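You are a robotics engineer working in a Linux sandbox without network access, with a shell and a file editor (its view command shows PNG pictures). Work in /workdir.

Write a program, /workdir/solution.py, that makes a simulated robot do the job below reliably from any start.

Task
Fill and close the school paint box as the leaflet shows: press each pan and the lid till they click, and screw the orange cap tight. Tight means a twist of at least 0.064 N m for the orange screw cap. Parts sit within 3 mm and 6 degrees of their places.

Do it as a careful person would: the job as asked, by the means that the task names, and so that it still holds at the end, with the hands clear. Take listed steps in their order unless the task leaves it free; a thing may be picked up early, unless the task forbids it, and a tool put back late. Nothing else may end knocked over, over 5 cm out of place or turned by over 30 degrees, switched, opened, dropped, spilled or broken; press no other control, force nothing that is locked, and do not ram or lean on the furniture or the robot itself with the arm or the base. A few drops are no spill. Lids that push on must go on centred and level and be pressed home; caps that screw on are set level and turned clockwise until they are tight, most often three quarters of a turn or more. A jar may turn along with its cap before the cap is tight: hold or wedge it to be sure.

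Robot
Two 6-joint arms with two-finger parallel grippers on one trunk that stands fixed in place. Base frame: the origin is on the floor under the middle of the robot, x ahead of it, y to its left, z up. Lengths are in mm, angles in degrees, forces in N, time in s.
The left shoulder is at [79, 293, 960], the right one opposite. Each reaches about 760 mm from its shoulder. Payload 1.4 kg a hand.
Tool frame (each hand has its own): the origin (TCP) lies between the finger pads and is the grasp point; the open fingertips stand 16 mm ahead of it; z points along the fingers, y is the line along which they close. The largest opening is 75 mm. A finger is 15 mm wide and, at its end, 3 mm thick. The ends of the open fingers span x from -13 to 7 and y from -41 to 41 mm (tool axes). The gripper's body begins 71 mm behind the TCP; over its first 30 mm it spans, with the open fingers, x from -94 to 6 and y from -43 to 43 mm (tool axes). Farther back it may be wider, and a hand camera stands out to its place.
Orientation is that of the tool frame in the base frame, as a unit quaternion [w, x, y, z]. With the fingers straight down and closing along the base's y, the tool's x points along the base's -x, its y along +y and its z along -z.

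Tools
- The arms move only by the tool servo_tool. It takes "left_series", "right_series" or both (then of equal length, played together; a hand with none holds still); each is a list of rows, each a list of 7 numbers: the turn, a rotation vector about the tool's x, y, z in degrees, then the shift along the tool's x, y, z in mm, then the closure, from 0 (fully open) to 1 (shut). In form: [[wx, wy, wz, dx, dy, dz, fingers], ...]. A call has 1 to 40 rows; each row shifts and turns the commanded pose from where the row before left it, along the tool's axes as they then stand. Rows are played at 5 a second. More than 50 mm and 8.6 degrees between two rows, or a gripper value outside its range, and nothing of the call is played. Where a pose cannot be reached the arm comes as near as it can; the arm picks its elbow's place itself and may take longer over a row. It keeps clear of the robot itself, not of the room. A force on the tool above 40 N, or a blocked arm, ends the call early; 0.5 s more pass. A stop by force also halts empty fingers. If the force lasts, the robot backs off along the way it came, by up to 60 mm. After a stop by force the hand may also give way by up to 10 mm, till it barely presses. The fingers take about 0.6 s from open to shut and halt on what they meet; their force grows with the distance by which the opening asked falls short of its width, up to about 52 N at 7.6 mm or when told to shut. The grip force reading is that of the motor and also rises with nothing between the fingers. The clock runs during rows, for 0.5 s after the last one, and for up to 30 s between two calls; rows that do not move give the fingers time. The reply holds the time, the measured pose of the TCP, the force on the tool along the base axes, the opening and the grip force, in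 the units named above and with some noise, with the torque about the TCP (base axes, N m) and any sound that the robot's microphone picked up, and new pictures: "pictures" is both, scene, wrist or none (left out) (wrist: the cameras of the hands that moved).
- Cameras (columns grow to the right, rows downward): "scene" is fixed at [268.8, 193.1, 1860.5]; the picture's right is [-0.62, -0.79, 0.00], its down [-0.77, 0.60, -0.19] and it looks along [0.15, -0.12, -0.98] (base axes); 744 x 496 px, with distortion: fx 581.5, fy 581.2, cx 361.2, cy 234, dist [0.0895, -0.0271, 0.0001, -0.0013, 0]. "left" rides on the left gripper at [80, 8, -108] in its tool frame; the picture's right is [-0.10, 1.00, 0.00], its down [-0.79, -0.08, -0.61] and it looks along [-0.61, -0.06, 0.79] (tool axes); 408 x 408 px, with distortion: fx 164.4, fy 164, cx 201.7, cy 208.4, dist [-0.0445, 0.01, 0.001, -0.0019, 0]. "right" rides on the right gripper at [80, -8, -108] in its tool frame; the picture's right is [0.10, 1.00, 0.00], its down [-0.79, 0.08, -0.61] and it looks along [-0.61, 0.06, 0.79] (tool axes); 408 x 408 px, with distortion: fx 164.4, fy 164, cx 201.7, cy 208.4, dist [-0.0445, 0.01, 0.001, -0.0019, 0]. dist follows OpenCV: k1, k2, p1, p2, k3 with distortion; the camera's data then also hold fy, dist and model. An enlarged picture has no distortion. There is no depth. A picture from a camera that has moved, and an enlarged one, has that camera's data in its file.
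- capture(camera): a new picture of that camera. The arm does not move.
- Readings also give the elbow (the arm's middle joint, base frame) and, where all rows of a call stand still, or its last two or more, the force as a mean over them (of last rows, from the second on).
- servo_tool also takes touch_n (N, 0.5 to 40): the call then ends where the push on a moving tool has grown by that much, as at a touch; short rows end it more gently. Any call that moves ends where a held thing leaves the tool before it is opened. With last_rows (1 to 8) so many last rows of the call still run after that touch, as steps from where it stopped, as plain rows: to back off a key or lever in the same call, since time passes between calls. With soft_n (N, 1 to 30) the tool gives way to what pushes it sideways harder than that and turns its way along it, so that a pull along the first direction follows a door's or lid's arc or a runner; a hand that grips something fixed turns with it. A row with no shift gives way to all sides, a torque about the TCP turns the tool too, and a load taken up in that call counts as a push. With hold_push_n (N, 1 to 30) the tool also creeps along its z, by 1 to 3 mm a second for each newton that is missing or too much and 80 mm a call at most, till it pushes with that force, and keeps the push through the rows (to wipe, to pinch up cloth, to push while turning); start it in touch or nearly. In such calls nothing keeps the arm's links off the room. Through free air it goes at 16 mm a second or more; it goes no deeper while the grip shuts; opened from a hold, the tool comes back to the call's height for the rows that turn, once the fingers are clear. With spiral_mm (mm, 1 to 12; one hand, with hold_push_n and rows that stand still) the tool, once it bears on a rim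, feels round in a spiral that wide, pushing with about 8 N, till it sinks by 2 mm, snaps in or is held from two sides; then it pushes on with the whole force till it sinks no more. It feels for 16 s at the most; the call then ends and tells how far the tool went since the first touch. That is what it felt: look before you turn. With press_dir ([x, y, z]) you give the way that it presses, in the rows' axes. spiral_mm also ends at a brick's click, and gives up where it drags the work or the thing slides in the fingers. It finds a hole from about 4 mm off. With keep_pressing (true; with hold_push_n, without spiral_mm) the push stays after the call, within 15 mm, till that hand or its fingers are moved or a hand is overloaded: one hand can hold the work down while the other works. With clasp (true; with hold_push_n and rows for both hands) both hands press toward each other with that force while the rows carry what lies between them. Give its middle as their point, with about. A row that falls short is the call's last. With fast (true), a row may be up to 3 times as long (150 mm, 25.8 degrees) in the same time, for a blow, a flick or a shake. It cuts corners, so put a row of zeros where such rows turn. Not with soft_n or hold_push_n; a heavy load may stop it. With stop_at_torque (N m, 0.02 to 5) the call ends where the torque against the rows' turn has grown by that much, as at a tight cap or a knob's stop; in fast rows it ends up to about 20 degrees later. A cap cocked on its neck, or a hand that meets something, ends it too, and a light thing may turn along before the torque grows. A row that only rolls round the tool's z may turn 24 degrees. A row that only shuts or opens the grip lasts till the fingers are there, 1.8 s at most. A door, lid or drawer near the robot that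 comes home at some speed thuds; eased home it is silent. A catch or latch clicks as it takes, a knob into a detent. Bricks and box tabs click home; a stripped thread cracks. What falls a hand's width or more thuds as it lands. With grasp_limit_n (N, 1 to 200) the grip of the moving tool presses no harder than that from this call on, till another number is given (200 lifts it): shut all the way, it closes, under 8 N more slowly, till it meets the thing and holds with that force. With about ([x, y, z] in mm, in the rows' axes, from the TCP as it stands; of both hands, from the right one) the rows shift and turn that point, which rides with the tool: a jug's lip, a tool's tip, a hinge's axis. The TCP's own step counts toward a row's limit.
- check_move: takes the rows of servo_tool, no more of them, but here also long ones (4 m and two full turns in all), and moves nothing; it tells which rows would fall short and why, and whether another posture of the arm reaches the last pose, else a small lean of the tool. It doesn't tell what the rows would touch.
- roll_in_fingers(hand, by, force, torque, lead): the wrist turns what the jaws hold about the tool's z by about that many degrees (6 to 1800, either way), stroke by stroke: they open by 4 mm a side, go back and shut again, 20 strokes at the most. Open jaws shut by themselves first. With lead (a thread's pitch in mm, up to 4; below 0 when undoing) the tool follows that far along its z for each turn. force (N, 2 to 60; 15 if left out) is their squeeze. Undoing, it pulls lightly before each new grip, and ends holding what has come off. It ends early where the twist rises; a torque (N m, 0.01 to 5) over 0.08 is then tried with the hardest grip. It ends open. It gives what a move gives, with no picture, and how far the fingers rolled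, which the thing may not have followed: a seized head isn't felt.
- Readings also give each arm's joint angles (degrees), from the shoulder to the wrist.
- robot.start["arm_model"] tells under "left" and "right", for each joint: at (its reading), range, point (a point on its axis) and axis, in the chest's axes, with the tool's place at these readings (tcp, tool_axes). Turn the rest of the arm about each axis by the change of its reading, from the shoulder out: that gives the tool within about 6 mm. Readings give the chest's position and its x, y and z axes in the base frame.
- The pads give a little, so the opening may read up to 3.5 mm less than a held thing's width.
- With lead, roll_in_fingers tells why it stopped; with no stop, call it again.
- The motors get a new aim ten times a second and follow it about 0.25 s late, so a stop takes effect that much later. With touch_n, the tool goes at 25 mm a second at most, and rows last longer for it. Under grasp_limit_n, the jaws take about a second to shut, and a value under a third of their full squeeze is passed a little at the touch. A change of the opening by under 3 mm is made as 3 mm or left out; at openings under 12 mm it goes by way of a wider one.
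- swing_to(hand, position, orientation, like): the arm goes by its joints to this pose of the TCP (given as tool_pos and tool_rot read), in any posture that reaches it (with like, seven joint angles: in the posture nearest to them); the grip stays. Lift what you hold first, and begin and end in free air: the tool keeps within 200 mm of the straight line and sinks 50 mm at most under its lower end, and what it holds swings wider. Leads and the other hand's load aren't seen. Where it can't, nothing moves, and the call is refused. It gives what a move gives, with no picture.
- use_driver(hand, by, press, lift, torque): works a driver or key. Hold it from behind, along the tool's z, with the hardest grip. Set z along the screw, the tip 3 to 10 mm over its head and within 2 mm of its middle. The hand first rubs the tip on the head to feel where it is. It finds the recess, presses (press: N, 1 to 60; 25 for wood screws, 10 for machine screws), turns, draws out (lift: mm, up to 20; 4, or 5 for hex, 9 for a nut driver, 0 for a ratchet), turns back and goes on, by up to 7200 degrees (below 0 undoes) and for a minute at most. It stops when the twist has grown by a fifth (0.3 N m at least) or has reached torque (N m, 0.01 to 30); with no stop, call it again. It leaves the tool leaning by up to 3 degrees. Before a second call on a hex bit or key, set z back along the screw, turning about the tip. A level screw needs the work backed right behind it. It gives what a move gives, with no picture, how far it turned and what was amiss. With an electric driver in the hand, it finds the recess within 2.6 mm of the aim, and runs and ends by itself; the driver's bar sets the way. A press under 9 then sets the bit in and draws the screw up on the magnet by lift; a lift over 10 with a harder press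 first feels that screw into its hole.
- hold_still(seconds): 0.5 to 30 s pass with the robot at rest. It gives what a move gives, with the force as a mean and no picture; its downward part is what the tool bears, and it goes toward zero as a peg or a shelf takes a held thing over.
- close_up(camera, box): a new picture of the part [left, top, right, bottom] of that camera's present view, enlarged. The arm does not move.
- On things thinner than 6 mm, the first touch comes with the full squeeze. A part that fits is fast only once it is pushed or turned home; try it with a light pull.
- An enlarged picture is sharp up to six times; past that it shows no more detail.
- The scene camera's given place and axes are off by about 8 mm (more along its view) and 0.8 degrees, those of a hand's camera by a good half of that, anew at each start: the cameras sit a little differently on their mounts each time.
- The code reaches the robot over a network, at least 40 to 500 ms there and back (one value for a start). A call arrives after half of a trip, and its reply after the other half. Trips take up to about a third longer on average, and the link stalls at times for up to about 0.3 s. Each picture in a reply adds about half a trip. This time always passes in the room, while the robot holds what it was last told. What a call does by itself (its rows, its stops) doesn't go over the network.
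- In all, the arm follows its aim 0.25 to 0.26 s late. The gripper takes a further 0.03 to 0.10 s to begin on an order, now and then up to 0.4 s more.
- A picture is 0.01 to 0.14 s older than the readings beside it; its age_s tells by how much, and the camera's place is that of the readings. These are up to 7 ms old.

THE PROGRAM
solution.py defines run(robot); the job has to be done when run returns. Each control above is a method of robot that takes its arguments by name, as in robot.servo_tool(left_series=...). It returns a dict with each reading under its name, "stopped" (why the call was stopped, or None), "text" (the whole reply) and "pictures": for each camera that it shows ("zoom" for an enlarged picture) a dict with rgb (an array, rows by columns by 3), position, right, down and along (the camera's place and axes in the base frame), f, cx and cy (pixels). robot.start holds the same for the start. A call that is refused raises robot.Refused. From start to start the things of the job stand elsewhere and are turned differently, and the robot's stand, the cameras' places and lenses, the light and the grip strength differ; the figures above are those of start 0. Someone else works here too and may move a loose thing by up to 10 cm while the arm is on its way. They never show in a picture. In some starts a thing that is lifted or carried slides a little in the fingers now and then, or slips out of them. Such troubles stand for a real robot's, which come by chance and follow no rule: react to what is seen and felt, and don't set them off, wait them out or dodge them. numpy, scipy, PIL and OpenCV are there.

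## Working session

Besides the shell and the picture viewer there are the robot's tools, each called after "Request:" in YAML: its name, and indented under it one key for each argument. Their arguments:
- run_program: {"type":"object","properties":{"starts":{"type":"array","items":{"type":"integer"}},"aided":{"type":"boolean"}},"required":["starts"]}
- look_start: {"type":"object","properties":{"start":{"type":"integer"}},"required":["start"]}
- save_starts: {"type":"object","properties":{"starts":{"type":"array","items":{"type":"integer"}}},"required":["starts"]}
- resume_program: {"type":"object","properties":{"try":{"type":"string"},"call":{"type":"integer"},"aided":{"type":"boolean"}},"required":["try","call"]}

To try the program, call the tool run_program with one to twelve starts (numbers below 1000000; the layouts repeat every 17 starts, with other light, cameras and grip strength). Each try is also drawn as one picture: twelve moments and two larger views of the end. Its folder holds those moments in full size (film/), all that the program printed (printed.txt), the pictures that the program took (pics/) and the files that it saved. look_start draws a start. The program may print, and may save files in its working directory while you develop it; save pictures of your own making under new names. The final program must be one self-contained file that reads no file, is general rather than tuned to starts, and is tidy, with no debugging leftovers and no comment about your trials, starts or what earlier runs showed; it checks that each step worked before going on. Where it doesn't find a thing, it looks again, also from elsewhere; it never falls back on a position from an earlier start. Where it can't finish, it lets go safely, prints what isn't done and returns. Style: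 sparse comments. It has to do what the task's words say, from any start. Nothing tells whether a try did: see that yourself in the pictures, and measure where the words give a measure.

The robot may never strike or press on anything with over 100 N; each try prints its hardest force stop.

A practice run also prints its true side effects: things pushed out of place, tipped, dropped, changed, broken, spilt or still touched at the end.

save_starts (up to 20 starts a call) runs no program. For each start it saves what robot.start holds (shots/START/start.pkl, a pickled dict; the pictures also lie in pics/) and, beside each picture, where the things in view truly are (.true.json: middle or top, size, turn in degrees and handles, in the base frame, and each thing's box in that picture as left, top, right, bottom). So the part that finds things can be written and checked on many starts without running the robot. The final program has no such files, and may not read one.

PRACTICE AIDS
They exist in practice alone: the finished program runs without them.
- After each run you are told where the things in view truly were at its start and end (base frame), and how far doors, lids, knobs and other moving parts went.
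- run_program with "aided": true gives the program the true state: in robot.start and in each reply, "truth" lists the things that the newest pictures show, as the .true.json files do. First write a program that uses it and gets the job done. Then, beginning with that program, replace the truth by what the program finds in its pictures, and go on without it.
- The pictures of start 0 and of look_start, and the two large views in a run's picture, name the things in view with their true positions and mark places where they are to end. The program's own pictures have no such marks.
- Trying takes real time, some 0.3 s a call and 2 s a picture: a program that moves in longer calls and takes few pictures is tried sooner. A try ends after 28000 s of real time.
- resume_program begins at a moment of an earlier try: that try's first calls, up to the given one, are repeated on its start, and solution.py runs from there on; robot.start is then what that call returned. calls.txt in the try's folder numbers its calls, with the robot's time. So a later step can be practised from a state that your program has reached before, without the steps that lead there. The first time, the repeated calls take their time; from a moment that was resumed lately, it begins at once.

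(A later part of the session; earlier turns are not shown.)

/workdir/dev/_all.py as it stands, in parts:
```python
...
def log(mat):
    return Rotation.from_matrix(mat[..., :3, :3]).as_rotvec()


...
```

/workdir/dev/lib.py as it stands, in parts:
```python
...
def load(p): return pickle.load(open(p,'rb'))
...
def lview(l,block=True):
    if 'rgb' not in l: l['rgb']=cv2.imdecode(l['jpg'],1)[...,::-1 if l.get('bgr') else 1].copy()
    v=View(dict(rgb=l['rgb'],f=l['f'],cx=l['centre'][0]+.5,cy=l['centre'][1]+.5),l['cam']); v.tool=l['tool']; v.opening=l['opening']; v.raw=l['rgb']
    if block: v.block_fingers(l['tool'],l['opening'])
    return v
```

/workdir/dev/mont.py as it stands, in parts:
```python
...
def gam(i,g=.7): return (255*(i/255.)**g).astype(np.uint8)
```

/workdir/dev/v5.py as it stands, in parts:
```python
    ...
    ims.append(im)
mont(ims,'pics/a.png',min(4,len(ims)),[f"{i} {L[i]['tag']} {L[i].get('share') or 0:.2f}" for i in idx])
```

```bash
cd /workdir && cat dev/v5.py dev/mont.py; cat > dev/v6.py <<'E'
# montage of pictures by tag: v6.py RUN tagsub[,shape] starts...
from lib import *
run,key=sys.argv[1:3]; tag,*shape=key.split(','); ims=[]
for s in sys.argv[3:]:
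    for i,l in enumerate(load(f'runs/{run}_start{s}/log.pkl')):
        if tag in l['tag'] and (not shape or l.get('shape') in shape):
            im=gam(lview(l).raw,.7); k=300/im.shape[1]; im=cv2.resize(im,None,fx=k,fy=k,interpolation=cv2.INTER_AREA)
            for u in l.get('uv',[]): cv2.circle(im,tuple((((u+.5)*k-.5)*16).round().astype(int).tolist()),12,(255,0,0),-1,cv2.LINE_AA,4)
            cv2.putText(im,f"{s}:{i} {l.get('share',0):.2f}",(3,14),0,.5,(255,255,0),1); ims.append(im[:300,:300])
ims=ims[:20]; ims+=[0*ims[0]]*(-len(ims)%5); cv2.imwrite('pics/a.png',np.vstack([np.hstack(ims[i:i+5]) for i in range(0,len(ims),5)])[...,::-1])
E
python dev/v6.py 025 find_in_box,eraser,dabber,well 18 22 30 31 32
```

```text
from lib import *
L=load(glob.glob('runs/'+sys.argv[1])[0]+'/log.pkl'); idx=[]
for a in sys.argv[2:]:
    idx+=list(range(*map(int,a.split(':')))) if ':' in a else [int(a)]
ims=[]
for i in idx:
    l=L[i]; im=gam(cv2.imdecode(l['jpg'],1)[...,::-1].copy())
    for u in l.get('uv',[]):
        if abs(u).max()<2000: cv2.circle(im,tuple((u*16).round().astype(int).tolist()),12,(255,0,0),-1,cv2.LINE_AA,4)
    ims.append(im)
mont(ims,'pics/a.png',min(4,len(ims)),[f"{i} {L[i]['tag']} {L[i].get('share') or 0:.2f}" for i in idx])
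import sys,pickle,numpy as np,cv2
from PIL import Image
def mont(ims,out,cols=4,labels=None,scale=1):
    ims=[np.ascontiguousarray(i) for i in ims]
    if scale!=1: ims=[cv2.resize(i,None,fx=scale,fy=scale,interpolation=cv2.INTER_CUBIC if scale>1 else cv2.INTER_AREA) for i in ims]
    h=max(i.shape[0] for i in ims); w=max(i.shape[1] for i in ims)
    rows=(len(ims)+cols-1)//cols
    M=np.zeros((rows*h,cols*w,3),np.uint8)
    for k,i in enumerate(ims):
        i=i.copy()
        if labels: cv2.putText(i,str(labels[k]),(3,14),0,.5,(255,255,0),1,cv2.LINE_AA)
        M[k//cols*h:k//cols*h+i.shape[0],k%cols*w:k%cols*w+i.shape[1]]=i
    Image.fromarray(M).save(out)
def gam(i,g=.7): return (255*(i/255.)**g).astype(np.uint8)
```

View /workdir/pics/a.png

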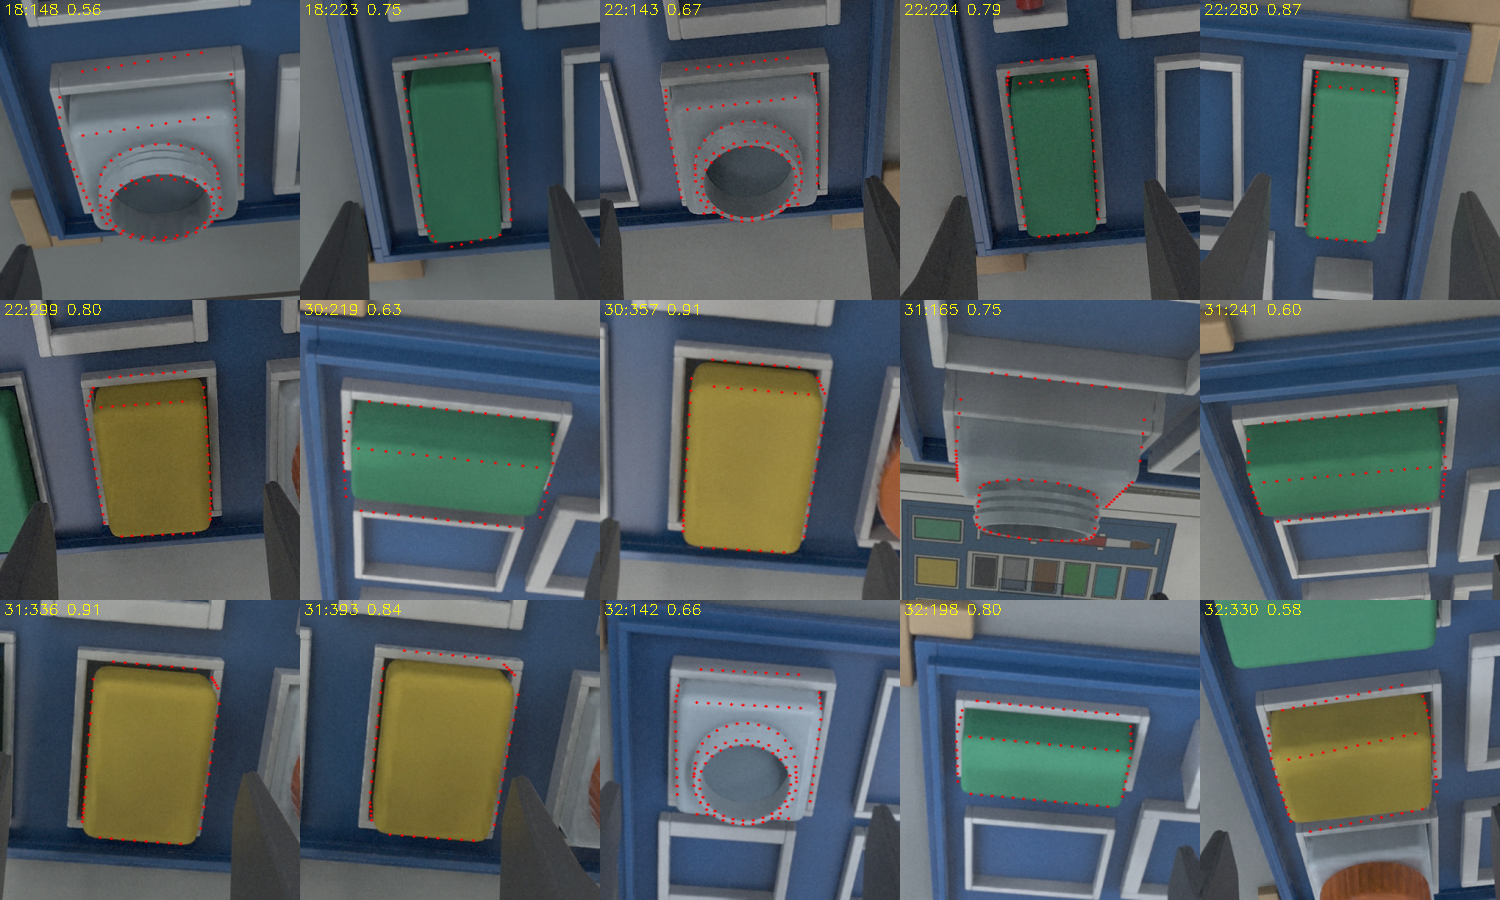

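```bash
cd /workdir && grep -l "left the tool" runs/025*/trace.txt; for s in 17 18 29 32; do echo "--- $s"; awk '/ stroke /,/===== brush|look_again/' runs/025_start$s/trace.txt | grep -v "box " | sed 's/stops so far: [0-9]//; s/\[.tighten.*carry_out.\]//; s/  */ /g; s/tighten<fit_in//' | cut -c1-130 | head -24; done
```

```text
runs/025_start2/trace.txt
--- 17
[565|159] stroke right 13 52 [-2.4 -8.8 12. ]
[576|161] track find_in_box<tighten 0.87 50 [ 0.4 0.2 -0.2 -2.6 0.2 0. ] open 41.0
[583|162] track  0.87 50 [ 0. -2. -0.1 -1.6 0.2 0. ] open 41.0
[588|163] track  0.89 50 [-0.3 1. -0.3 -0.9 0.2 0. ] open 41.0
[593|164] track  0.83 50 [-0.8 0.2 0.4 -1.9 0.5 0. ] open 41.0
[600|164] let_go 40.7 [-1.9 -1.6 2. ] [ 0. -7. 4.] at [ 26.7 -86.8 40. ] yaw -14 w 30.7
[610|165] track  0.82 50 [ 2.2 3.2 1.4 -1.7 0.4 -0. ] open 39.1
[615|166] track  0.78 50 [-0.1 3.1 -0. -2.5 0.5 -0. ] open 39.1
[621|167] track  0.85 50 [-0. 1.3 0.3 -1.6 0.3 0. ] open 39.1
[628|167] let_go 40.7 [ 2. -0.5 3.2] [-1. -3. 5.] at [ 31.9 -84.7 37.7] yaw -16 w 30.7
[638|168] track  0.41 50 [ -0.3 4.8 -12.2 -4.2 -0.4 -0. ] open 40.8
[643|169] track  0.39 50 [-3.7 -6. 2.5 2.3 -0.5 0. ] open 40.8
[648|170] track  0.44 50 [ -2.8 -7.4 -10.5 -3. 0. 0. ] open 40.8
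[660|170] let_go 40.7 [-2.1 -1.9 4.1] [-5. 7. 6.] at [ 29.6 -83.1 43.5] yaw -15 w 31.9
[671|171] track  0.48 41 [-6.8 -8.5 5.6 2.9 -3.3 -0. ] open 41.0
[676|172] track  0.46 50 [ -3.8 -0.6 -10.5 -3.4 0.2 0. ] open 40.8
[689|172] let_go 40.7 [-1.6 -2.3 3.3] [-2. -3. 0.] at [ 34.3 -85.3 41.8] yaw -16 w 33.4
[698|173] track  0.49 50 [ -1.9 2.5 -10.5 -4.1 -0.2 0. ] open 40.3
[706|173] let_go 40.7 [-2.5 -1.8 1.3] [ 1. -2. 2.] at [ 21.3 -85.5 19.9] yaw -15 w 0.0
[724|174] track  0.54 50 [ -4.8 -2.7 -10.7 -6.2 -0. 0. ] open 40.3
[729|175] track  0.64 44 [-11.4 3. -2.4 -4.7 0.3 -0. ] open 40.6
[734|176] track  0.58 46 [-11.1 1.4 -0.5 -3. 0.7 -0. ] open 40.0
[739|176] ** !! right ['', 'stopped in row 2 (right hand): the arm was blocked; the commanded pose is now the measured one']
[739|176] ** SETBACK cap stopped in row 2 (right hand): the arm was blocked; the comm tighten fit_in carry_out
--- 18
[672|172] stroke left 16 38 [-6.1 -3.5 14.1]
[675|174] track find_in_box<tighten 0.79 64 [-0.2 -0.1 0.4 -1.7 -1.6 0. ] open 40.6
[682|175] track  0.9 54 [ 1.5 2.4 -0. -0.4 0.9 -0. ] open 40.6
[687|176] track  0.71 60 [-0.9 -1.1 1.2 -0.2 -0.7 0. ] open 40.6
[693|177] track  0.87 65 [ 0.4 -0.4 -1.2 -0.4 0.7 -0. ] open 40.6
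[701|177] let_go 40.7 [ 1. -0.5 2.7] [-2. 1. 3.] at [ 37.5 -81.1 46.7] yaw -82 w 30.4
[713|178] track  0.86 51 [ 1.3 0.6 0.8 -0.4 0.7 -0. ] open 40.6
[718|179] track  0.88 65 [ 0.3 1.4 0. -0.5 0.8 -0. ] open 40.6
[724|180] track  0.88 65 [ 0.4 0.1 -0.1 -0.4 0.8 -0. ] open 40.6
[732|180] let_go 40.7 [-1.9 0.7 2.3] [-6. 1. 6.] at [ 38. -79.9 47.4] yaw -82 w 30.7
[743|181] track  0.88 61 [-1.7 -1.8 1.1 -0.5 1. 0. ] open 40.6
[746|182] track  0.86 65 [ 0.6 -0.4 -0.3 -0.3 0.6 0. ] open 40.6
[755|182] let_go 40.7 [-2.2 -0.2 1.5] [ 0. -3. 4.] at [ 37.9 -80.6 43.7] yaw -82 w 29.9
[766|183] track  0.66 65 [-2.8 -0.7 2.2 -2. -2.7 0. ] open 40.9
[772|184] track  0.73 65 [ 0.8 -0.6 -0.8 -0.1 -0.1 0. ] open 40.9
[776|185] track  0.71 65 [-1.7 0. 0.3 -1. -0.5 -0. ] open 40.9
[783|185] let_go 40.7 [-1.4 1.3 1.7] [-2. -4. 1.] at [ 36.2 -80.6 40.2] yaw -82 w 31.0
[795|186] track  0.74 65 [ 1.7 1.2 1.4 0.1 -0.3 0. ] open 40.9
[800|187] track  0.8 65 [ 0.4 1. -0.8 -0. -0.4 -0. ] open 40.9
[806|188] track  0.76 65 [ 0.4 0.1 0.2 -0. -0.2 -0. ] open 40.9
[815|188] !! left ['stopped in row 15 (left hand): the torque grew by the amount asked; the commanded pose is now the measured one
[815|188] let_go 40.7 [ 3.9 -1.4 1.6] [3. 2. 0.] at [ 37.3 -79.1 41.6] yaw -74 w 29.9
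[826|189] track  0.84 65 [ 0.6 -1. -0.1 -0.1 0.2 -0. ] open 40.9
[829|190] track  0.81 65 [ 0.3 -0. 0.4 -0.6 -0.1 0. ] open 40.9
--- 29
[642|201] stroke left 12 52 [-8.8 -2.4 12. ]
[645|203] track find_in_box<tighten 0.94 50 [-0.1 0.4 -0. -1.6 2.6 0. ] open 40.0
[650|204] track  0.85 50 [ 0.2 0.4 -0.4 -0.1 -0.1 -0. ] open 40.0
[659|204] let_go 40.7 [-1.1 0.3 2.3] [ 1. -9. 3.] at [ 35.9 -77. 38. ] yaw -67 w 30.5
[668|205] track  0.85 50 [ 3.4 -0.8 1.3 -0.1 1. 0. ] open 40.5
[673|206] track  0.72 50 [ 2.3 2.3 -0.6 -0.5 2.7 0. ] open 40.5
[676|207] track  0.8 50 [ 1.1 1.1 0.4 -0.3 1.9 -0. ] open 40.5
[683|207] let_go 40.7 [ 1. -1.5 3.4] [8. 1. 2.] at [ 39.7 -80. 40.6] yaw -68 w 30.0
[690|208] track  0.84 50 [ 2.4 -1.1 1.6 -0.1 2.2 0. ] open 41.0
[691|209] track  0.84 50 [-4.3 -1. 0.7 0. 1. 0. ] open 41.0
[696|210] track  0.72 50 [-5. -1.2 0.2 0.2 -0.4 0. ] open 41.0
[705|210] let_go 40.7 [-1.4 0.3 2.2] [-4. -2. 3.] at [ 35.6 -79.3 37.7] yaw -67 w 30.5
[713|211] track  0.83 50 [-3.7 -1.2 3.6 0.1 -0. 0. ] open 40.5
[717|212] track  0.81 50 [ 0.6 1.3 0.1 0.1 -0.7 -0. ] open 40.5
[722|213] track  0.81 50 [ 0.9 1.7 0.3 0.1 -0.7 -0. ] open 40.5
[729|213] let_go 40.7 [-1.2 0.4 3.5] [-6. -3. 0.] at [ 33.2 -75.4 39.8] yaw -67 w 30.8
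[738|214] track  0.82 35 [ 4.2 -1.3 0.7 0.7 3.7 0. ] open 40.0
[743|214] ** !! left ['follow', 'settle', 'tighten'] [', the hardest at 45 N', 'stopped in row 2 (left hand): the force on the too
[743|214] ** SETBACK cap stopped in row 2 (left hand): the force on the tool passed i follow settle tighten
[744|214] look_again cap [ 41.4 -87. 27.6]
--- 32
[452|156] stroke right 19 8 [ 0.6 -1.4 16.4]
[458|158] track find_in_box<tighten 0.86 61 [-0.2 0.3 -0.2 -0.8 -1. 0. ] open 39.9
[463|159] track  0.85 62 [-0.2 0.9 -0.2 -0.2 -0.1 0. ] open 39.9
[470|159] let_go 40.7 [0.3 0.1 3.6] [ 1. -1. 3.] at [ 37.1 -85.7 45.6] yaw -22 w 30.7
[480|160] track  0.87 62 [ 0.9 -0.8 0.3 0. -0.1 0. ] open 40.7
[484|161] track  0.86 61 [-0.1 -0.4 -0. -0. -0.1 -0. ] open 40.7
[488|162] track  0.85 62 [ 0.4 -0.5 0.3 -0.3 -0.2 -0. ] open 40.7
[495|162] let_go 40.7 [ 1. -0.1 2.6] [6. 0. 1.] at [ 38.1 -88.2 44.2] yaw -22 w 30.9
[505|163] track  0.87 62 [-1.1 0. 0.2 -0. -0.1 -0. ] open 40.7
[512|163] let_go 40.7 [-1.7 -0.9 2. ] [1. 5. 4.] at [ 36.6 -87.3 43.7] yaw -22 w 30.7
[522|164] track  0.87 62 [-0.4 1. 1.1 0.1 -0. -0. ] open 40.5
[530|164] let_go 40.7 [-1. -0.4 2.7] [ 0. -5. 9.] at [ 36.9 -87.4 41.8] yaw -22 w 30.2
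[540|165] track  0.85 62 [ 1. 0.2 1. 0.1 -0. -0. ] open 40.3
[544|165] !! right ['stopped in row 3 (right hand): the torque grew by the amount asked; the commanded pose is now the measured on
[544|165] let_go 40.7 [-0.9 -1.1 0.5] [-3. 2. 6.] at [ 38.9 -87.8 44.4] yaw 97 w 30.4
[551|166] track  0.86 62 [-0.2 -0.6 0.8 0.1 -0.1 0. ] open 40.5
[552|167] track  0.86 62 [ 0.4 -0.7 0.3 0. -0. 0. ] open 40.5
[554|168] track  0.87 62 [ 0.2 -0.5 -0.1 -0. -0.1 0. ] open 40.5
[558|168] !! right ['stopped in row 3 (right hand): the torque grew by the amount asked; the commanded pose is now the measured on
[558|168] let_go 40.7 [2. 1. 1.4] [ 2. 3. -7.] at [ 39.4 -89.2 45.6] yaw 107 w 30.4
[562|170] track find_in_box<tighten 0.89 61 [-0.8 0.8 0.3 -0.4 0.1 0. ] open 40.5
[562|170] ===== brush cpu 33
```

```bash
cd /workdir && wc -l src/*.py && cat src/00_head.py src/10_geom.py src/15_calib.py src/20_view.py src/25_hand.py
```

```text
    28 src/00_head.py
   127 src/10_geom.py
    95 src/15_calib.py
   165 src/20_view.py
    40 src/25_hand.py
    57 src/30_box.py
    57 src/35_terrain.py
   209 src/40_shapes.py
   132 src/45_search.py
   147 src/46_spot.py
   253 src/50_arm.py
    97 src/55_grasp.py
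    16 src/57_steps.py
    90 src/58_plan.py
   231 src/60_bench.py
   313 src/70_job.py
  2057 total
"""Fill and close the school paint box.

All work is done in the box's frame: the origin lies under the middle of the box on the
board, x points away from the robot, y to its left. Poses are 4 x 4 matrices, in mm.
"""
import collections
import contextlib
import functools
import itertools

import cv2
import numpy as np
from scipy import ndimage
from scipy.optimize import linear_sum_assignment
from scipy.spatial.transform import Rotation

X, Y, Z = np.eye(3)
DEG = np.pi / 180
HANDS = ("left", "right")
SIDE = {"left": 1, "right": -1}


class Failure(Exception):
    """The job cannot be carried on."""


class Setback(Exception):
    """A step went wrong, but can be tried again."""


# ---------------------------------------------------------------- geometry

def unit(v):
    v = np.asarray(v, float)
    return v / np.maximum(np.linalg.norm(v, axis=-1, keepdims=True), 1e-12)


def pose(rot=None, pos=(0, 0, 0)):
    rot, pos = np.eye(3) if rot is None else np.asarray(rot), np.asarray(pos, float)
    out = np.zeros(np.broadcast_shapes(rot.shape[:-2], pos.shape[:-1]) + (4, 4))
    out[..., :3, :3], out[..., :3, 3], out[..., 3, 3] = rot, pos, 1
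    return out


def rot(axis, angle):
    """Rotation matrices about one axis, by angles in radians."""
    k = np.cross(np.eye(3), unit(axis))
    a = np.asarray(angle, float)[..., None, None]
    return np.eye(3) + np.sin(a) * k + (1 - np.cos(a)) * (k @ k)


def exp(vec):
    return cv2.Rodrigues(np.asarray(vec, float))[0]


def log(mat):
    return Rotation.from_matrix(mat[..., :3, :3]).as_rotvec()


def inv(t):
    r = np.swapaxes(t[..., :3, :3], -1, -2)
    return pose(r, -(r @ t[..., :3, 3:])[..., 0])


def apply(t, pts):
    return np.asarray(pts, float) @ np.swapaxes(t[..., :3, :3], -1, -2) + t[..., None, :3, 3]


def moved(t, step):
    """The pose shifted by step[:3] and turned about its own origin by step[3:], in outer axes."""
    step = np.r_[step, np.zeros(6 - len(step))]
    return pose(exp(step[3:]) @ t[:3, :3], t[:3, 3] + step[:3])


def raised(t, height):
    return moved(t, height * Z)


def gap(a, b):
    """The step that moves pose a to pose b."""
    turn = b[..., :3, :3] @ np.swapaxes(a[..., :3, :3], -1, -2)
    return np.concatenate([b[..., :3, 3] - a[..., :3, 3], log(turn)], -1)


def norm(v):
    return np.linalg.norm(v, axis=-1)


def sigmas(mm, degrees):
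    return np.r_[np.broadcast_to(mm, 3), np.broadcast_to(degrees, 3) * DEG]


def corners(lo, hi):
    return np.array(list(itertools.product(*zip(lo, hi))), float)


# ---------------------------------------------------------------- arm kinematics

DOWN = np.diag([-1.0, 1.0, -1.0])
UPPER_ARM, FOREARM, ELBOW_BEND, WRIST = 264.0, np.hypot(245, 60), np.arctan2(60, 245), 74.0
TOOL_OFFSET = np.array([44.0, 0, 166.3])


def arm_root(hand):
    return np.array([60.0, 300.0 * SIDE[hand], 960.0])


def facing(yaw, tilt):
    """Fingers down, then leaned forward by tilt and turned by yaw (degrees)."""
    return rot(Z, np.multiply(yaw, DEG)) @ rot(Y, np.multiply(tilt, -DEG)) @ DOWN


def chain(hand, q):
    """Tool pose in the base frame, with each joint's axis and a point on it."""
    q = np.moveaxis(np.asarray(q, float), -1, 0)
    spin = rot(Z, q[0])
    out, across = spin[..., 0], spin[..., 1]

    def link(length, from_up):
        return length * (np.sin(from_up)[..., None] * out + np.cos(from_up)[..., None] * Z)

    shoulder = arm_root(hand) + 20 * out
    elbow = shoulder + link(UPPER_ARM, q[1])
    wrist = elbow + link(FOREARM, q[1] + q[2] - ELBOW_BEND)
    centre = wrist + link(WRIST, q[1] + q[2] + q[3])
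    pitched = spin @ rot(Y, q[1] + q[2] + q[3] - np.pi)
    turn = pitched @ rot(X, q[4]) @ DOWN @ rot(Z, q[5])
    axes = np.stack([Z + 0 * out, across, across, across, pitched[..., 0], turn[..., 2]], -2)
    points = np.stack([shoulder - 20 * out, shoulder, elbow, wrist, centre, centre], -2)
    return pose(turn, centre + turn @ TOOL_OFFSET), axes, points


def jacobian(hand, q):
    tool, axes, points = chain(hand, q)
    lever = np.cross(axes, tool[..., None, :3, 3] - points)
    return np.swapaxes(np.concatenate([lever, axes], -1), -1, -2)


def joints(hand, tool):
    """Joint angles for tool poses in the base frame, and how far the arm is stretched."""
    turn = tool[..., :3, :3]
    w = tool[..., :3, 3] - turn @ TOOL_OFFSET - arm_root(hand)
    spin = np.arctan2(w[..., 1], w[..., 0])
    local = rot(Z, -spin) @ turn
    pitch = np.arctan2(local[..., 0, 2], -local[..., 2, 2])
    sway = np.arcsin(np.clip(local[..., 1, 2], -1, 1))
    ahead = np.cos(pitch)[..., None] * local[..., 0, :] + np.sin(pitch)[..., None] * local[..., 2, :]
    roll = np.arctan2(ahead[..., 1], -ahead[..., 0])
    r = np.hypot(w[..., 0], w[..., 1]) - 20 - WRIST * np.sin(pitch)
    h = w[..., 2] + WRIST * np.cos(pitch)
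    stretch = np.hypot(r, h)
    bend = np.arccos(np.clip((stretch ** 2 - UPPER_ARM ** 2 - FOREARM ** 2) / (2 * UPPER_ARM * FOREARM), -1, 1))
    lift = np.arctan2(r, h) - np.arctan2(FOREARM * np.sin(bend), UPPER_ARM + FOREARM * np.cos(bend))
    elbow = bend + ELBOW_BEND
    return np.stack([spin, lift, elbow, np.pi - lift - elbow - pitch, sway, roll], -1), stretch


# ---------------------------------------------------------------- self-calibration

class Calibration:
    """Where an arm's tool and camera truly are in the box's frame, learnt from what the camera sees.

    The unknowns are the box's pose, the joints' offsets, their sag and the camera's seat.
    For fine work in one posture, a patch takes up what they leave unexplained.
    """

    SPREAD = np.r_[sigmas((30, 30, 15), (0.3, 0.3, 2)), np.multiply((0.4, 0.5, 0.5, 3, 3, 3), DEG),
                   np.multiply((0, 0.05, 0.05, 0.1, 0.1, 0), DEG / 100) + 1e-9, sigmas(4, 0.6)]
    DROOP = np.multiply((0, -0.75, 0.5, 0, 0, 0), DEG)
    SAG = np.multiply((0, 0.17, -0.1, 0.52, 0.61, 0), DEG / 100)
    LEAN = np.multiply((0, 0, 0, 0, 0.6, 0), DEG)
    PLAY = sigmas(0.8, 0.13)

    def __init__(self, hand, box, seat):
        self.hand, self.box, self.seat = hand, box, seat
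        self.values, self.spread = np.zeros(24), np.diag(self.SPREAD ** 2)
        self.sightings, self.seat_info = [], np.zeros((6, 6))
        self.seat_sum, self.patch = np.zeros(6), np.eye(4)

    def slack(self, q, values):
        tool, axes, points = chain(self.hand, q)
        weight = apply(tool, [[-40.0, 0, -100]])
        lever = (np.cross(weight - points, -Z) * axes).sum(-1)
        return self.DROOP + values[6:12] + (self.SAG + values[12:18]) * lever

    def base(self, values):
        return self.patch @ inv(moved(self.box, self.LEAN + values[:6]))

    def tool(self, q, values=None):
        values = self.values if values is None else values
        return self.base(values) @ chain(self.hand, q + self.slack(q, values))[0]

    def mount(self, values=None):
        return moved(self.seat, (self.values if values is None else values)[18:])

    def camera(self, q, values=None):
        return self.tool(q, values) @ self.mount(values)

    def joints(self, tool):
        """The joint readings at which the tool truly has this pose, and the arm's stretch."""
        q, stretch = joints(self.hand, inv(self.base(self.values)) @ tool)
        return q - self.slack(q, self.values), stretch

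    def slopes(self, q):
        here = self.camera(q)
        return np.stack([gap(here, self.camera(q, self.values + 1e-5 * e)) / 1e-5 for e in np.eye(24)], -1)

    def doubt(self, q):
        """Covariance of the camera's pose at these joint readings."""
        slopes = self.slopes(q)
        return slopes @ self.spread @ slopes.T + np.diag(self.PLAY ** 2)

    def pin(self, q, camera):
        self.patch = camera @ inv(self.camera(q)) @ self.patch

    def unpin(self):
        self.patch = np.eye(4)

    def add_camera(self, q, camera, info):
        self.sightings.append((q, camera, np.linalg.solve(np.eye(6) + info * self.PLAY ** 2, info)))
        self.solve()

    def add_mount(self, mount, info):
        self.seat_info = self.seat_info + info
        self.seat_sum = self.seat_sum + info @ gap(self.seat, mount)
        self.solve()

    def solve(self):
        self.unpin()
        for _ in range(2 if len(self.sightings) < 8 else 1):
            info, pull = np.diag(self.SPREAD ** -2.0), -self.values / self.SPREAD ** 2
            info[18:, 18:] += self.seat_info
            pull[18:] += self.seat_sum - self.seat_info @ self.values[18:]
            if self.sightings:
                q, seen, trust = map(np.array, zip(*self.sightings))
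                slopes, miss = self.slopes(q), gap(self.camera(q), seen)
                if len(q) > 4:
                    trust = trust / (1 + np.einsum("ni,nij,nj->n", miss, trust, miss) / 30)[:, None, None]
                info += np.einsum("nia,nij,njb->ab", slopes, trust, slopes, optimize=True)
                pull += np.einsum("nia,nij,nj->a", slopes, trust, miss)
            scale = np.outer(self.SPREAD, self.SPREAD)
            self.spread = np.linalg.inv(info * scale) * scale
            self.values = self.values + self.spread @ pull


def carry_over(frm, to):
    """Turns a small step of a rigid thing, given at one point, into its step at another point."""
    out = np.eye(6)
    out[:3, 3:] = np.cross(np.eye(3), to - frm).T
    return out


# ---------------------------------------------------------------- pictures and edge fitting

class View:
    """An undistorted picture, the pose of its camera in a frame, and what is known to block the sight."""

    def __init__(self, pic, cam):
        self.rgb = cv2.GaussianBlur(pic["rgb"].astype(np.float32), (0, 0), 0.8)
        self.f, self.centre = pic["f"], np.array([pic["cx"], pic["cy"]]) - 0.5
        self.cam, self.frame = cam, np.eye(4)
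        self.clear = np.zeros(self.rgb.shape[:2], np.float32)
        self.clear[2:-2, 2:-2] = 1
        self.grain = max(0.4, 1.1 * float(np.median(abs(self.rgb[2::3, ::3] - self.rgb[:-2:3, ::3]))))

    @property
    def eye(self):
        return self.cam[:3, 3]

    def pixels(self, pts):
        local = (np.asarray(pts, float) - self.eye) @ self.cam[:3, :3]
        depth = np.maximum(local[..., 2], 1.0)
        return local[..., :2] / depth[..., None] * self.f + self.centre, depth

    def rays(self, uv):
        flat = (np.asarray(uv, float) - self.centre) / self.f
        return unit(np.concatenate([flat, np.ones_like(flat[..., :1])], -1) @ self.cam[:3, :3].T)

    def on_plane(self, uv, height):
        rays = self.rays(uv)
        return self.eye + rays * (height - self.eye[2]) / rays[..., 2:]

    @staticmethod
    def sample(image, uv):
        grid = np.clip(uv, -9, 9999).astype(np.float32).reshape(len(uv), -1, 2)
        return cv2.remap(image, grid, None, cv2.INTER_LINEAR).reshape(uv.shape[:-1] + image.shape[2:])

    def block(self, pts, margin):
        """Marks the convex hull of the points as hiding what lies behind it."""
        uv, depth = self.pixels(pts)
        hull = cv2.convexHull(np.clip(uv, -5000, 5000).round().astype(np.int32))
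        cv2.fillConvexPoly(self.clear, hull, 0)
        cv2.polylines(self.clear, [hull], True, 0, int(min(2 * margin * self.f / depth.mean(), 60)) + 1)

    def block_fingers(self, tool, opening, margin=1.0):
        for finger in apply(tool, finger_sections(opening)):
            for a, b in zip(finger, finger[1:]):
                self.block(np.r_[a, b], margin)
        self.block(apply(tool, corners((-100, -50, -120), (8, 50, -55))), margin)


class Edges:
    """Points on a model's edges, each with the edge's direction and the side that faces outward.

    sign tells what the inner side looks like: 1 brighter, -1 darker, 2 bluer, 0 just different.
    blur is how far (mm) the step may lie from the point.
    """

    TINTS = np.array([[0, 0, 0], [1, 1, 1], [-4.5, 0.9, 3.3], [-1, -1, -1]]) / 3
    FIELDS = ("points", "along", "out", "sign", "blur")

    def __init__(self, points, along, out, sign=0, blur=0.12):
        self.points = np.asarray(points, float).reshape(-1, 3)
        self.along, self.out = (np.broadcast_to(v, self.points.shape) for v in (along, out))
        self.sign, self.blur = (np.broadcast_to(v, len(self.points)) for v in (sign, blur))

    def __len__(self):
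        return len(self.points)

    def __getitem__(self, keep):
        return Edges(*(getattr(self, k)[keep] for k in self.FIELDS))

    def placed(self, t):
        return Edges(apply(t, self.points), self.along @ t[:3, :3].T, self.out @ t[:3, :3].T, self.sign, self.blur)

    @staticmethod
    def join(parts):
        return Edges(*(np.concatenate([getattr(p, k) for p in parts]) for k in Edges.FIELDS))

    @staticmethod
    def line(a, b, out, sign=0, step=3.0):
        a, b = np.asarray(a, float), np.asarray(b, float)
        n = max(1, round(float(norm(b - a)) / step))
        return Edges(a + np.outer((np.arange(n) + 0.5) / n, b - a), unit(b - a), out, sign)

    @staticmethod
    def rectangle(centre, size, sign=0, step=3.0, trim=1.0):
        sides = [(s * d * size[i] / 2, e * (size[1 - i] / 2 - trim), s * d)
                 for i, (d, e) in enumerate(((X, Y), (Y, X))) for s in (-1, 1)]
        return Edges.join([Edges.line(centre + mid - half, centre + mid + half, out, sign, step)
                           for mid, half, out in sides])


def find_steps(view, edges, reach):
    """Looks across each edge for the best step in the picture, within reach (mm).

    Returns the edges in sight, their normals in the picture, the steps' pixels and their strength.
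    """
    uv, depth = view.pixels(edges.points)
    keep = (view.sample(view.clear, uv) > 0.99) & (depth > 20) if len(edges) else np.zeros(0, bool)
    edges, uv, depth = edges[keep], uv[keep], depth[keep]
    if not len(edges):
        return edges, uv, uv, depth
    run = view.pixels(edges.points + 0.1 * edges.along)[0] - uv
    normal = unit(run) @ [[0, 1], [-1, 0]]
    normal *= np.sign(((view.pixels(edges.points + 0.1 * edges.out)[0] - uv) * normal).sum(1))[:, None]
    pitch = np.maximum(reach * view.f / depth, 2.5) / 12
    spots = uv[:, None] + (pitch[:, None] * np.arange(-12, 13))[..., None] * normal[:, None]
    half = np.maximum(pitch, 1.0)[:, None, None] * normal[:, None]
    slope = sum(view.sample(view.rgb, spots + k * run[:, None] - half) -
                view.sample(view.rgb, spots + k * run[:, None] + half) for k in (-7, 0, 7)) / 3
    sign = edges.sign.astype(int)[:, None]
    strength = np.where(sign == 0, norm(slope) / 1.5, (slope * Edges.TINTS[sign]).sum(-1))
    strength *= np.minimum(view.sample(view.clear, spots - 2 * half), view.sample(view.clear, spots + 2 * half)) > 0.99
    peak = (strength[:, 1:-1] >= strength[:, :-2]) & (strength[:, 1:-1] > strength[:, 2:])
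    best = np.argmax(peak * strength[:, 1:-1] * np.exp(-np.linspace(-1, 1, 23) ** 2), 1) + 1
    rows = np.arange(len(best))
    a, b, c = (strength[rows, best + k] for k in (-1, 0, 1))
    offset = best - 12 + np.clip(0.5 * (c - a) / np.maximum(2 * b - a - c, 1e-6), -0.5, 0.5)
    return edges, normal, uv + (offset * pitch)[:, None] * normal, np.maximum(b, 0) * peak[rows, best - 1]


class Fit:
    """A model's pose found from its edges in some views, held near a prior pose.

    model(view, pose) gives the edges in sight, in the model's own frame. Each view may be off
    sideways by about slack. info is the pictures' information matrix, support the number of edge
    points that were found where the pose puts them, and share their part of all points in sight.
    """

    def __init__(self, model, views, start, spread, reaches, prior=None, slack=1e-3, shifts=None):
        self.pose, self.shifts = start, np.zeros((len(views), 2)) if shifts is None else shifts
        prior = start if prior is None else prior
        hold = np.eye(6 + self.shifts.size) / slack ** 2
        hold[:6, :6] = np.diag(spread ** -2.0) if np.ndim(spread) == 1 else np.linalg.inv(spread)
        for reach in reaches:
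            found = [find_steps(v, model(v, self.pose).placed(self.seen_by(v, k)), reach) for k, v in enumerate(views)]
            local = [apply(inv(self.seen_by(v, k)), found[k][0].points) for k, v in enumerate(views)]
            trust = np.concatenate([f[3] ** 2 / (f[3] ** 2 + (3.5 * v.grain) ** 2) for f, v in zip(found, views)])
            for tolerance in (0.6 * reach, 0.3 * reach):
                parts = [self.linearise(v, k, local[k], found[k]) for k, v in enumerate(views)]
                miss, slopes, noise = (np.concatenate(x) for x in zip(*parts))
                weight = trust / (1 + (miss / np.maximum(tolerance, noise)) ** 2) ** 2 / noise ** 2 / 8
                info = slopes.T * weight @ slopes
                pull = slopes.T @ (weight * miss) + hold @ np.r_[gap(self.pose, prior), -self.shifts.ravel()]
                step = np.linalg.solve(info + hold, pull)
                self.pose, self.shifts = moved(self.pose, step[:6]), self.shifts + step[6:].reshape(-1, 2)
        self.info, self.spread = info[:6, :6], np.linalg.inv(info + hold)[:6, :6]
        self.support = float((trust / (1 + ((miss - slopes @ step) / (2 * noise)) ** 4)).sum())
        self.count = len(trust)
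        self.share, self.merit = self.support / max(self.count, 1), self.support - 0.4 * self.count

    def seen_by(self, view, k):
        return pose(self.pose[:3, :3], self.pose[:3, 3] + view.cam[:3, :2] @ self.shifts[k])

    def linearise(self, view, k, local, found):
        edges, normal, target, _ = found
        place = self.seen_by(view, k)
        points = apply(place, local)
        uv, depth = view.pixels(points)
        push = np.c_[normal, -((uv - view.centre) * normal).sum(1) / view.f] @ view.cam[:3, :3].T
        slopes = np.c_[push, np.cross(points - place[:3, 3], push), np.zeros((len(uv), self.shifts.size))]
        slopes[:, 6 + 2 * k:8 + 2 * k] = normal
        scale = depth / view.f
        return ((target - uv) * normal).sum(1) * scale, slopes, np.hypot(edges.blur, 0.5 * scale)


# ---------------------------------------------------------------- the gripper's shape

OPEN, TIP = 75.0, 16.0
# Cross-sections of a finger in tool axes: z, least x, greatest x, thickness.
FINGER = np.array([[16, -4.3, 5, 3.3], [9, -11.1, 5.5, 4.3], [2, -17.1, 6, 5.1], [-8, -23.8, 6.7, 6.3],
                   [-22, -32.2, 7.5, 9], [-35, -60, 8, 14], [-57, -96, 8, 21]])


def finger_sections(opening):
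    """Corner points of both fingers: side, section, corner, xyz."""
    return np.array([[corners((x0, side * opening / 2, z), (x1, side * (opening / 2 + thick), z))[::2]
                      for z, x0, x1, thick in FINGER] for side in (-1, 1)])


def finger_outline(opening):
    """The open fingers' outline as their own camera sees it."""
    lines = []
    for side, finger in zip((-1, 1), finger_sections(opening)):
        back, front = finger[:5, 0], finger[:4, 3]
        lines += [Edges.line(a, b, Z - X, -1, 2.5) for a, b in zip(back, back[1:])]
        lines += [Edges.line(a, b, side * Y, -1, 1.5) for a, b in zip(front, front[1:])]
        lines += [Edges.line(finger[0, 2], finger[0, 0], Z, -1, 1.8), Edges.line(finger[0, 2], finger[0, 3], Z, -1, 1)]
    return Edges.join(lines)


def hand_points(opening):
    """Points all over the side of the hand that comes near things: fingers, body, camera and wrist."""
    sections = finger_sections(opening)
    levels = np.r_[16:2:-3.5, 2:-22:-6, -22:-58:-11.6]
    shares = np.interp(-levels, -FINGER[:, 0], np.arange(len(FINGER)))
    low, part = np.minimum(shares.astype(int), len(FINGER) - 2), shares[:, None, None]
    rings = sections[:, low] * (1 - part + low[:, None, None]) + sections[:, low + 1] * (part - low[:, None, None])
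    flanks = (rings[:, :, :2] + rings[:, :, 2:]) / 2
    body = list(itertools.product((-96, -70, -44, -18, 8), (-46, -28, -9, 9, 28, 46), (-66,)))
    body += list(itertools.product((-96, -44, 8), (-46, 46), (-105, -165)))
    camera = list(itertools.product((30, 55, 78, 101), (-20, -7, 7, 20), (-99,)))
    camera += list(itertools.product((101,), (-20, 0, 20), (-124,)))
    return np.r_[rings.reshape(-1, 3), flanks.reshape(-1, 3), body, camera]
```

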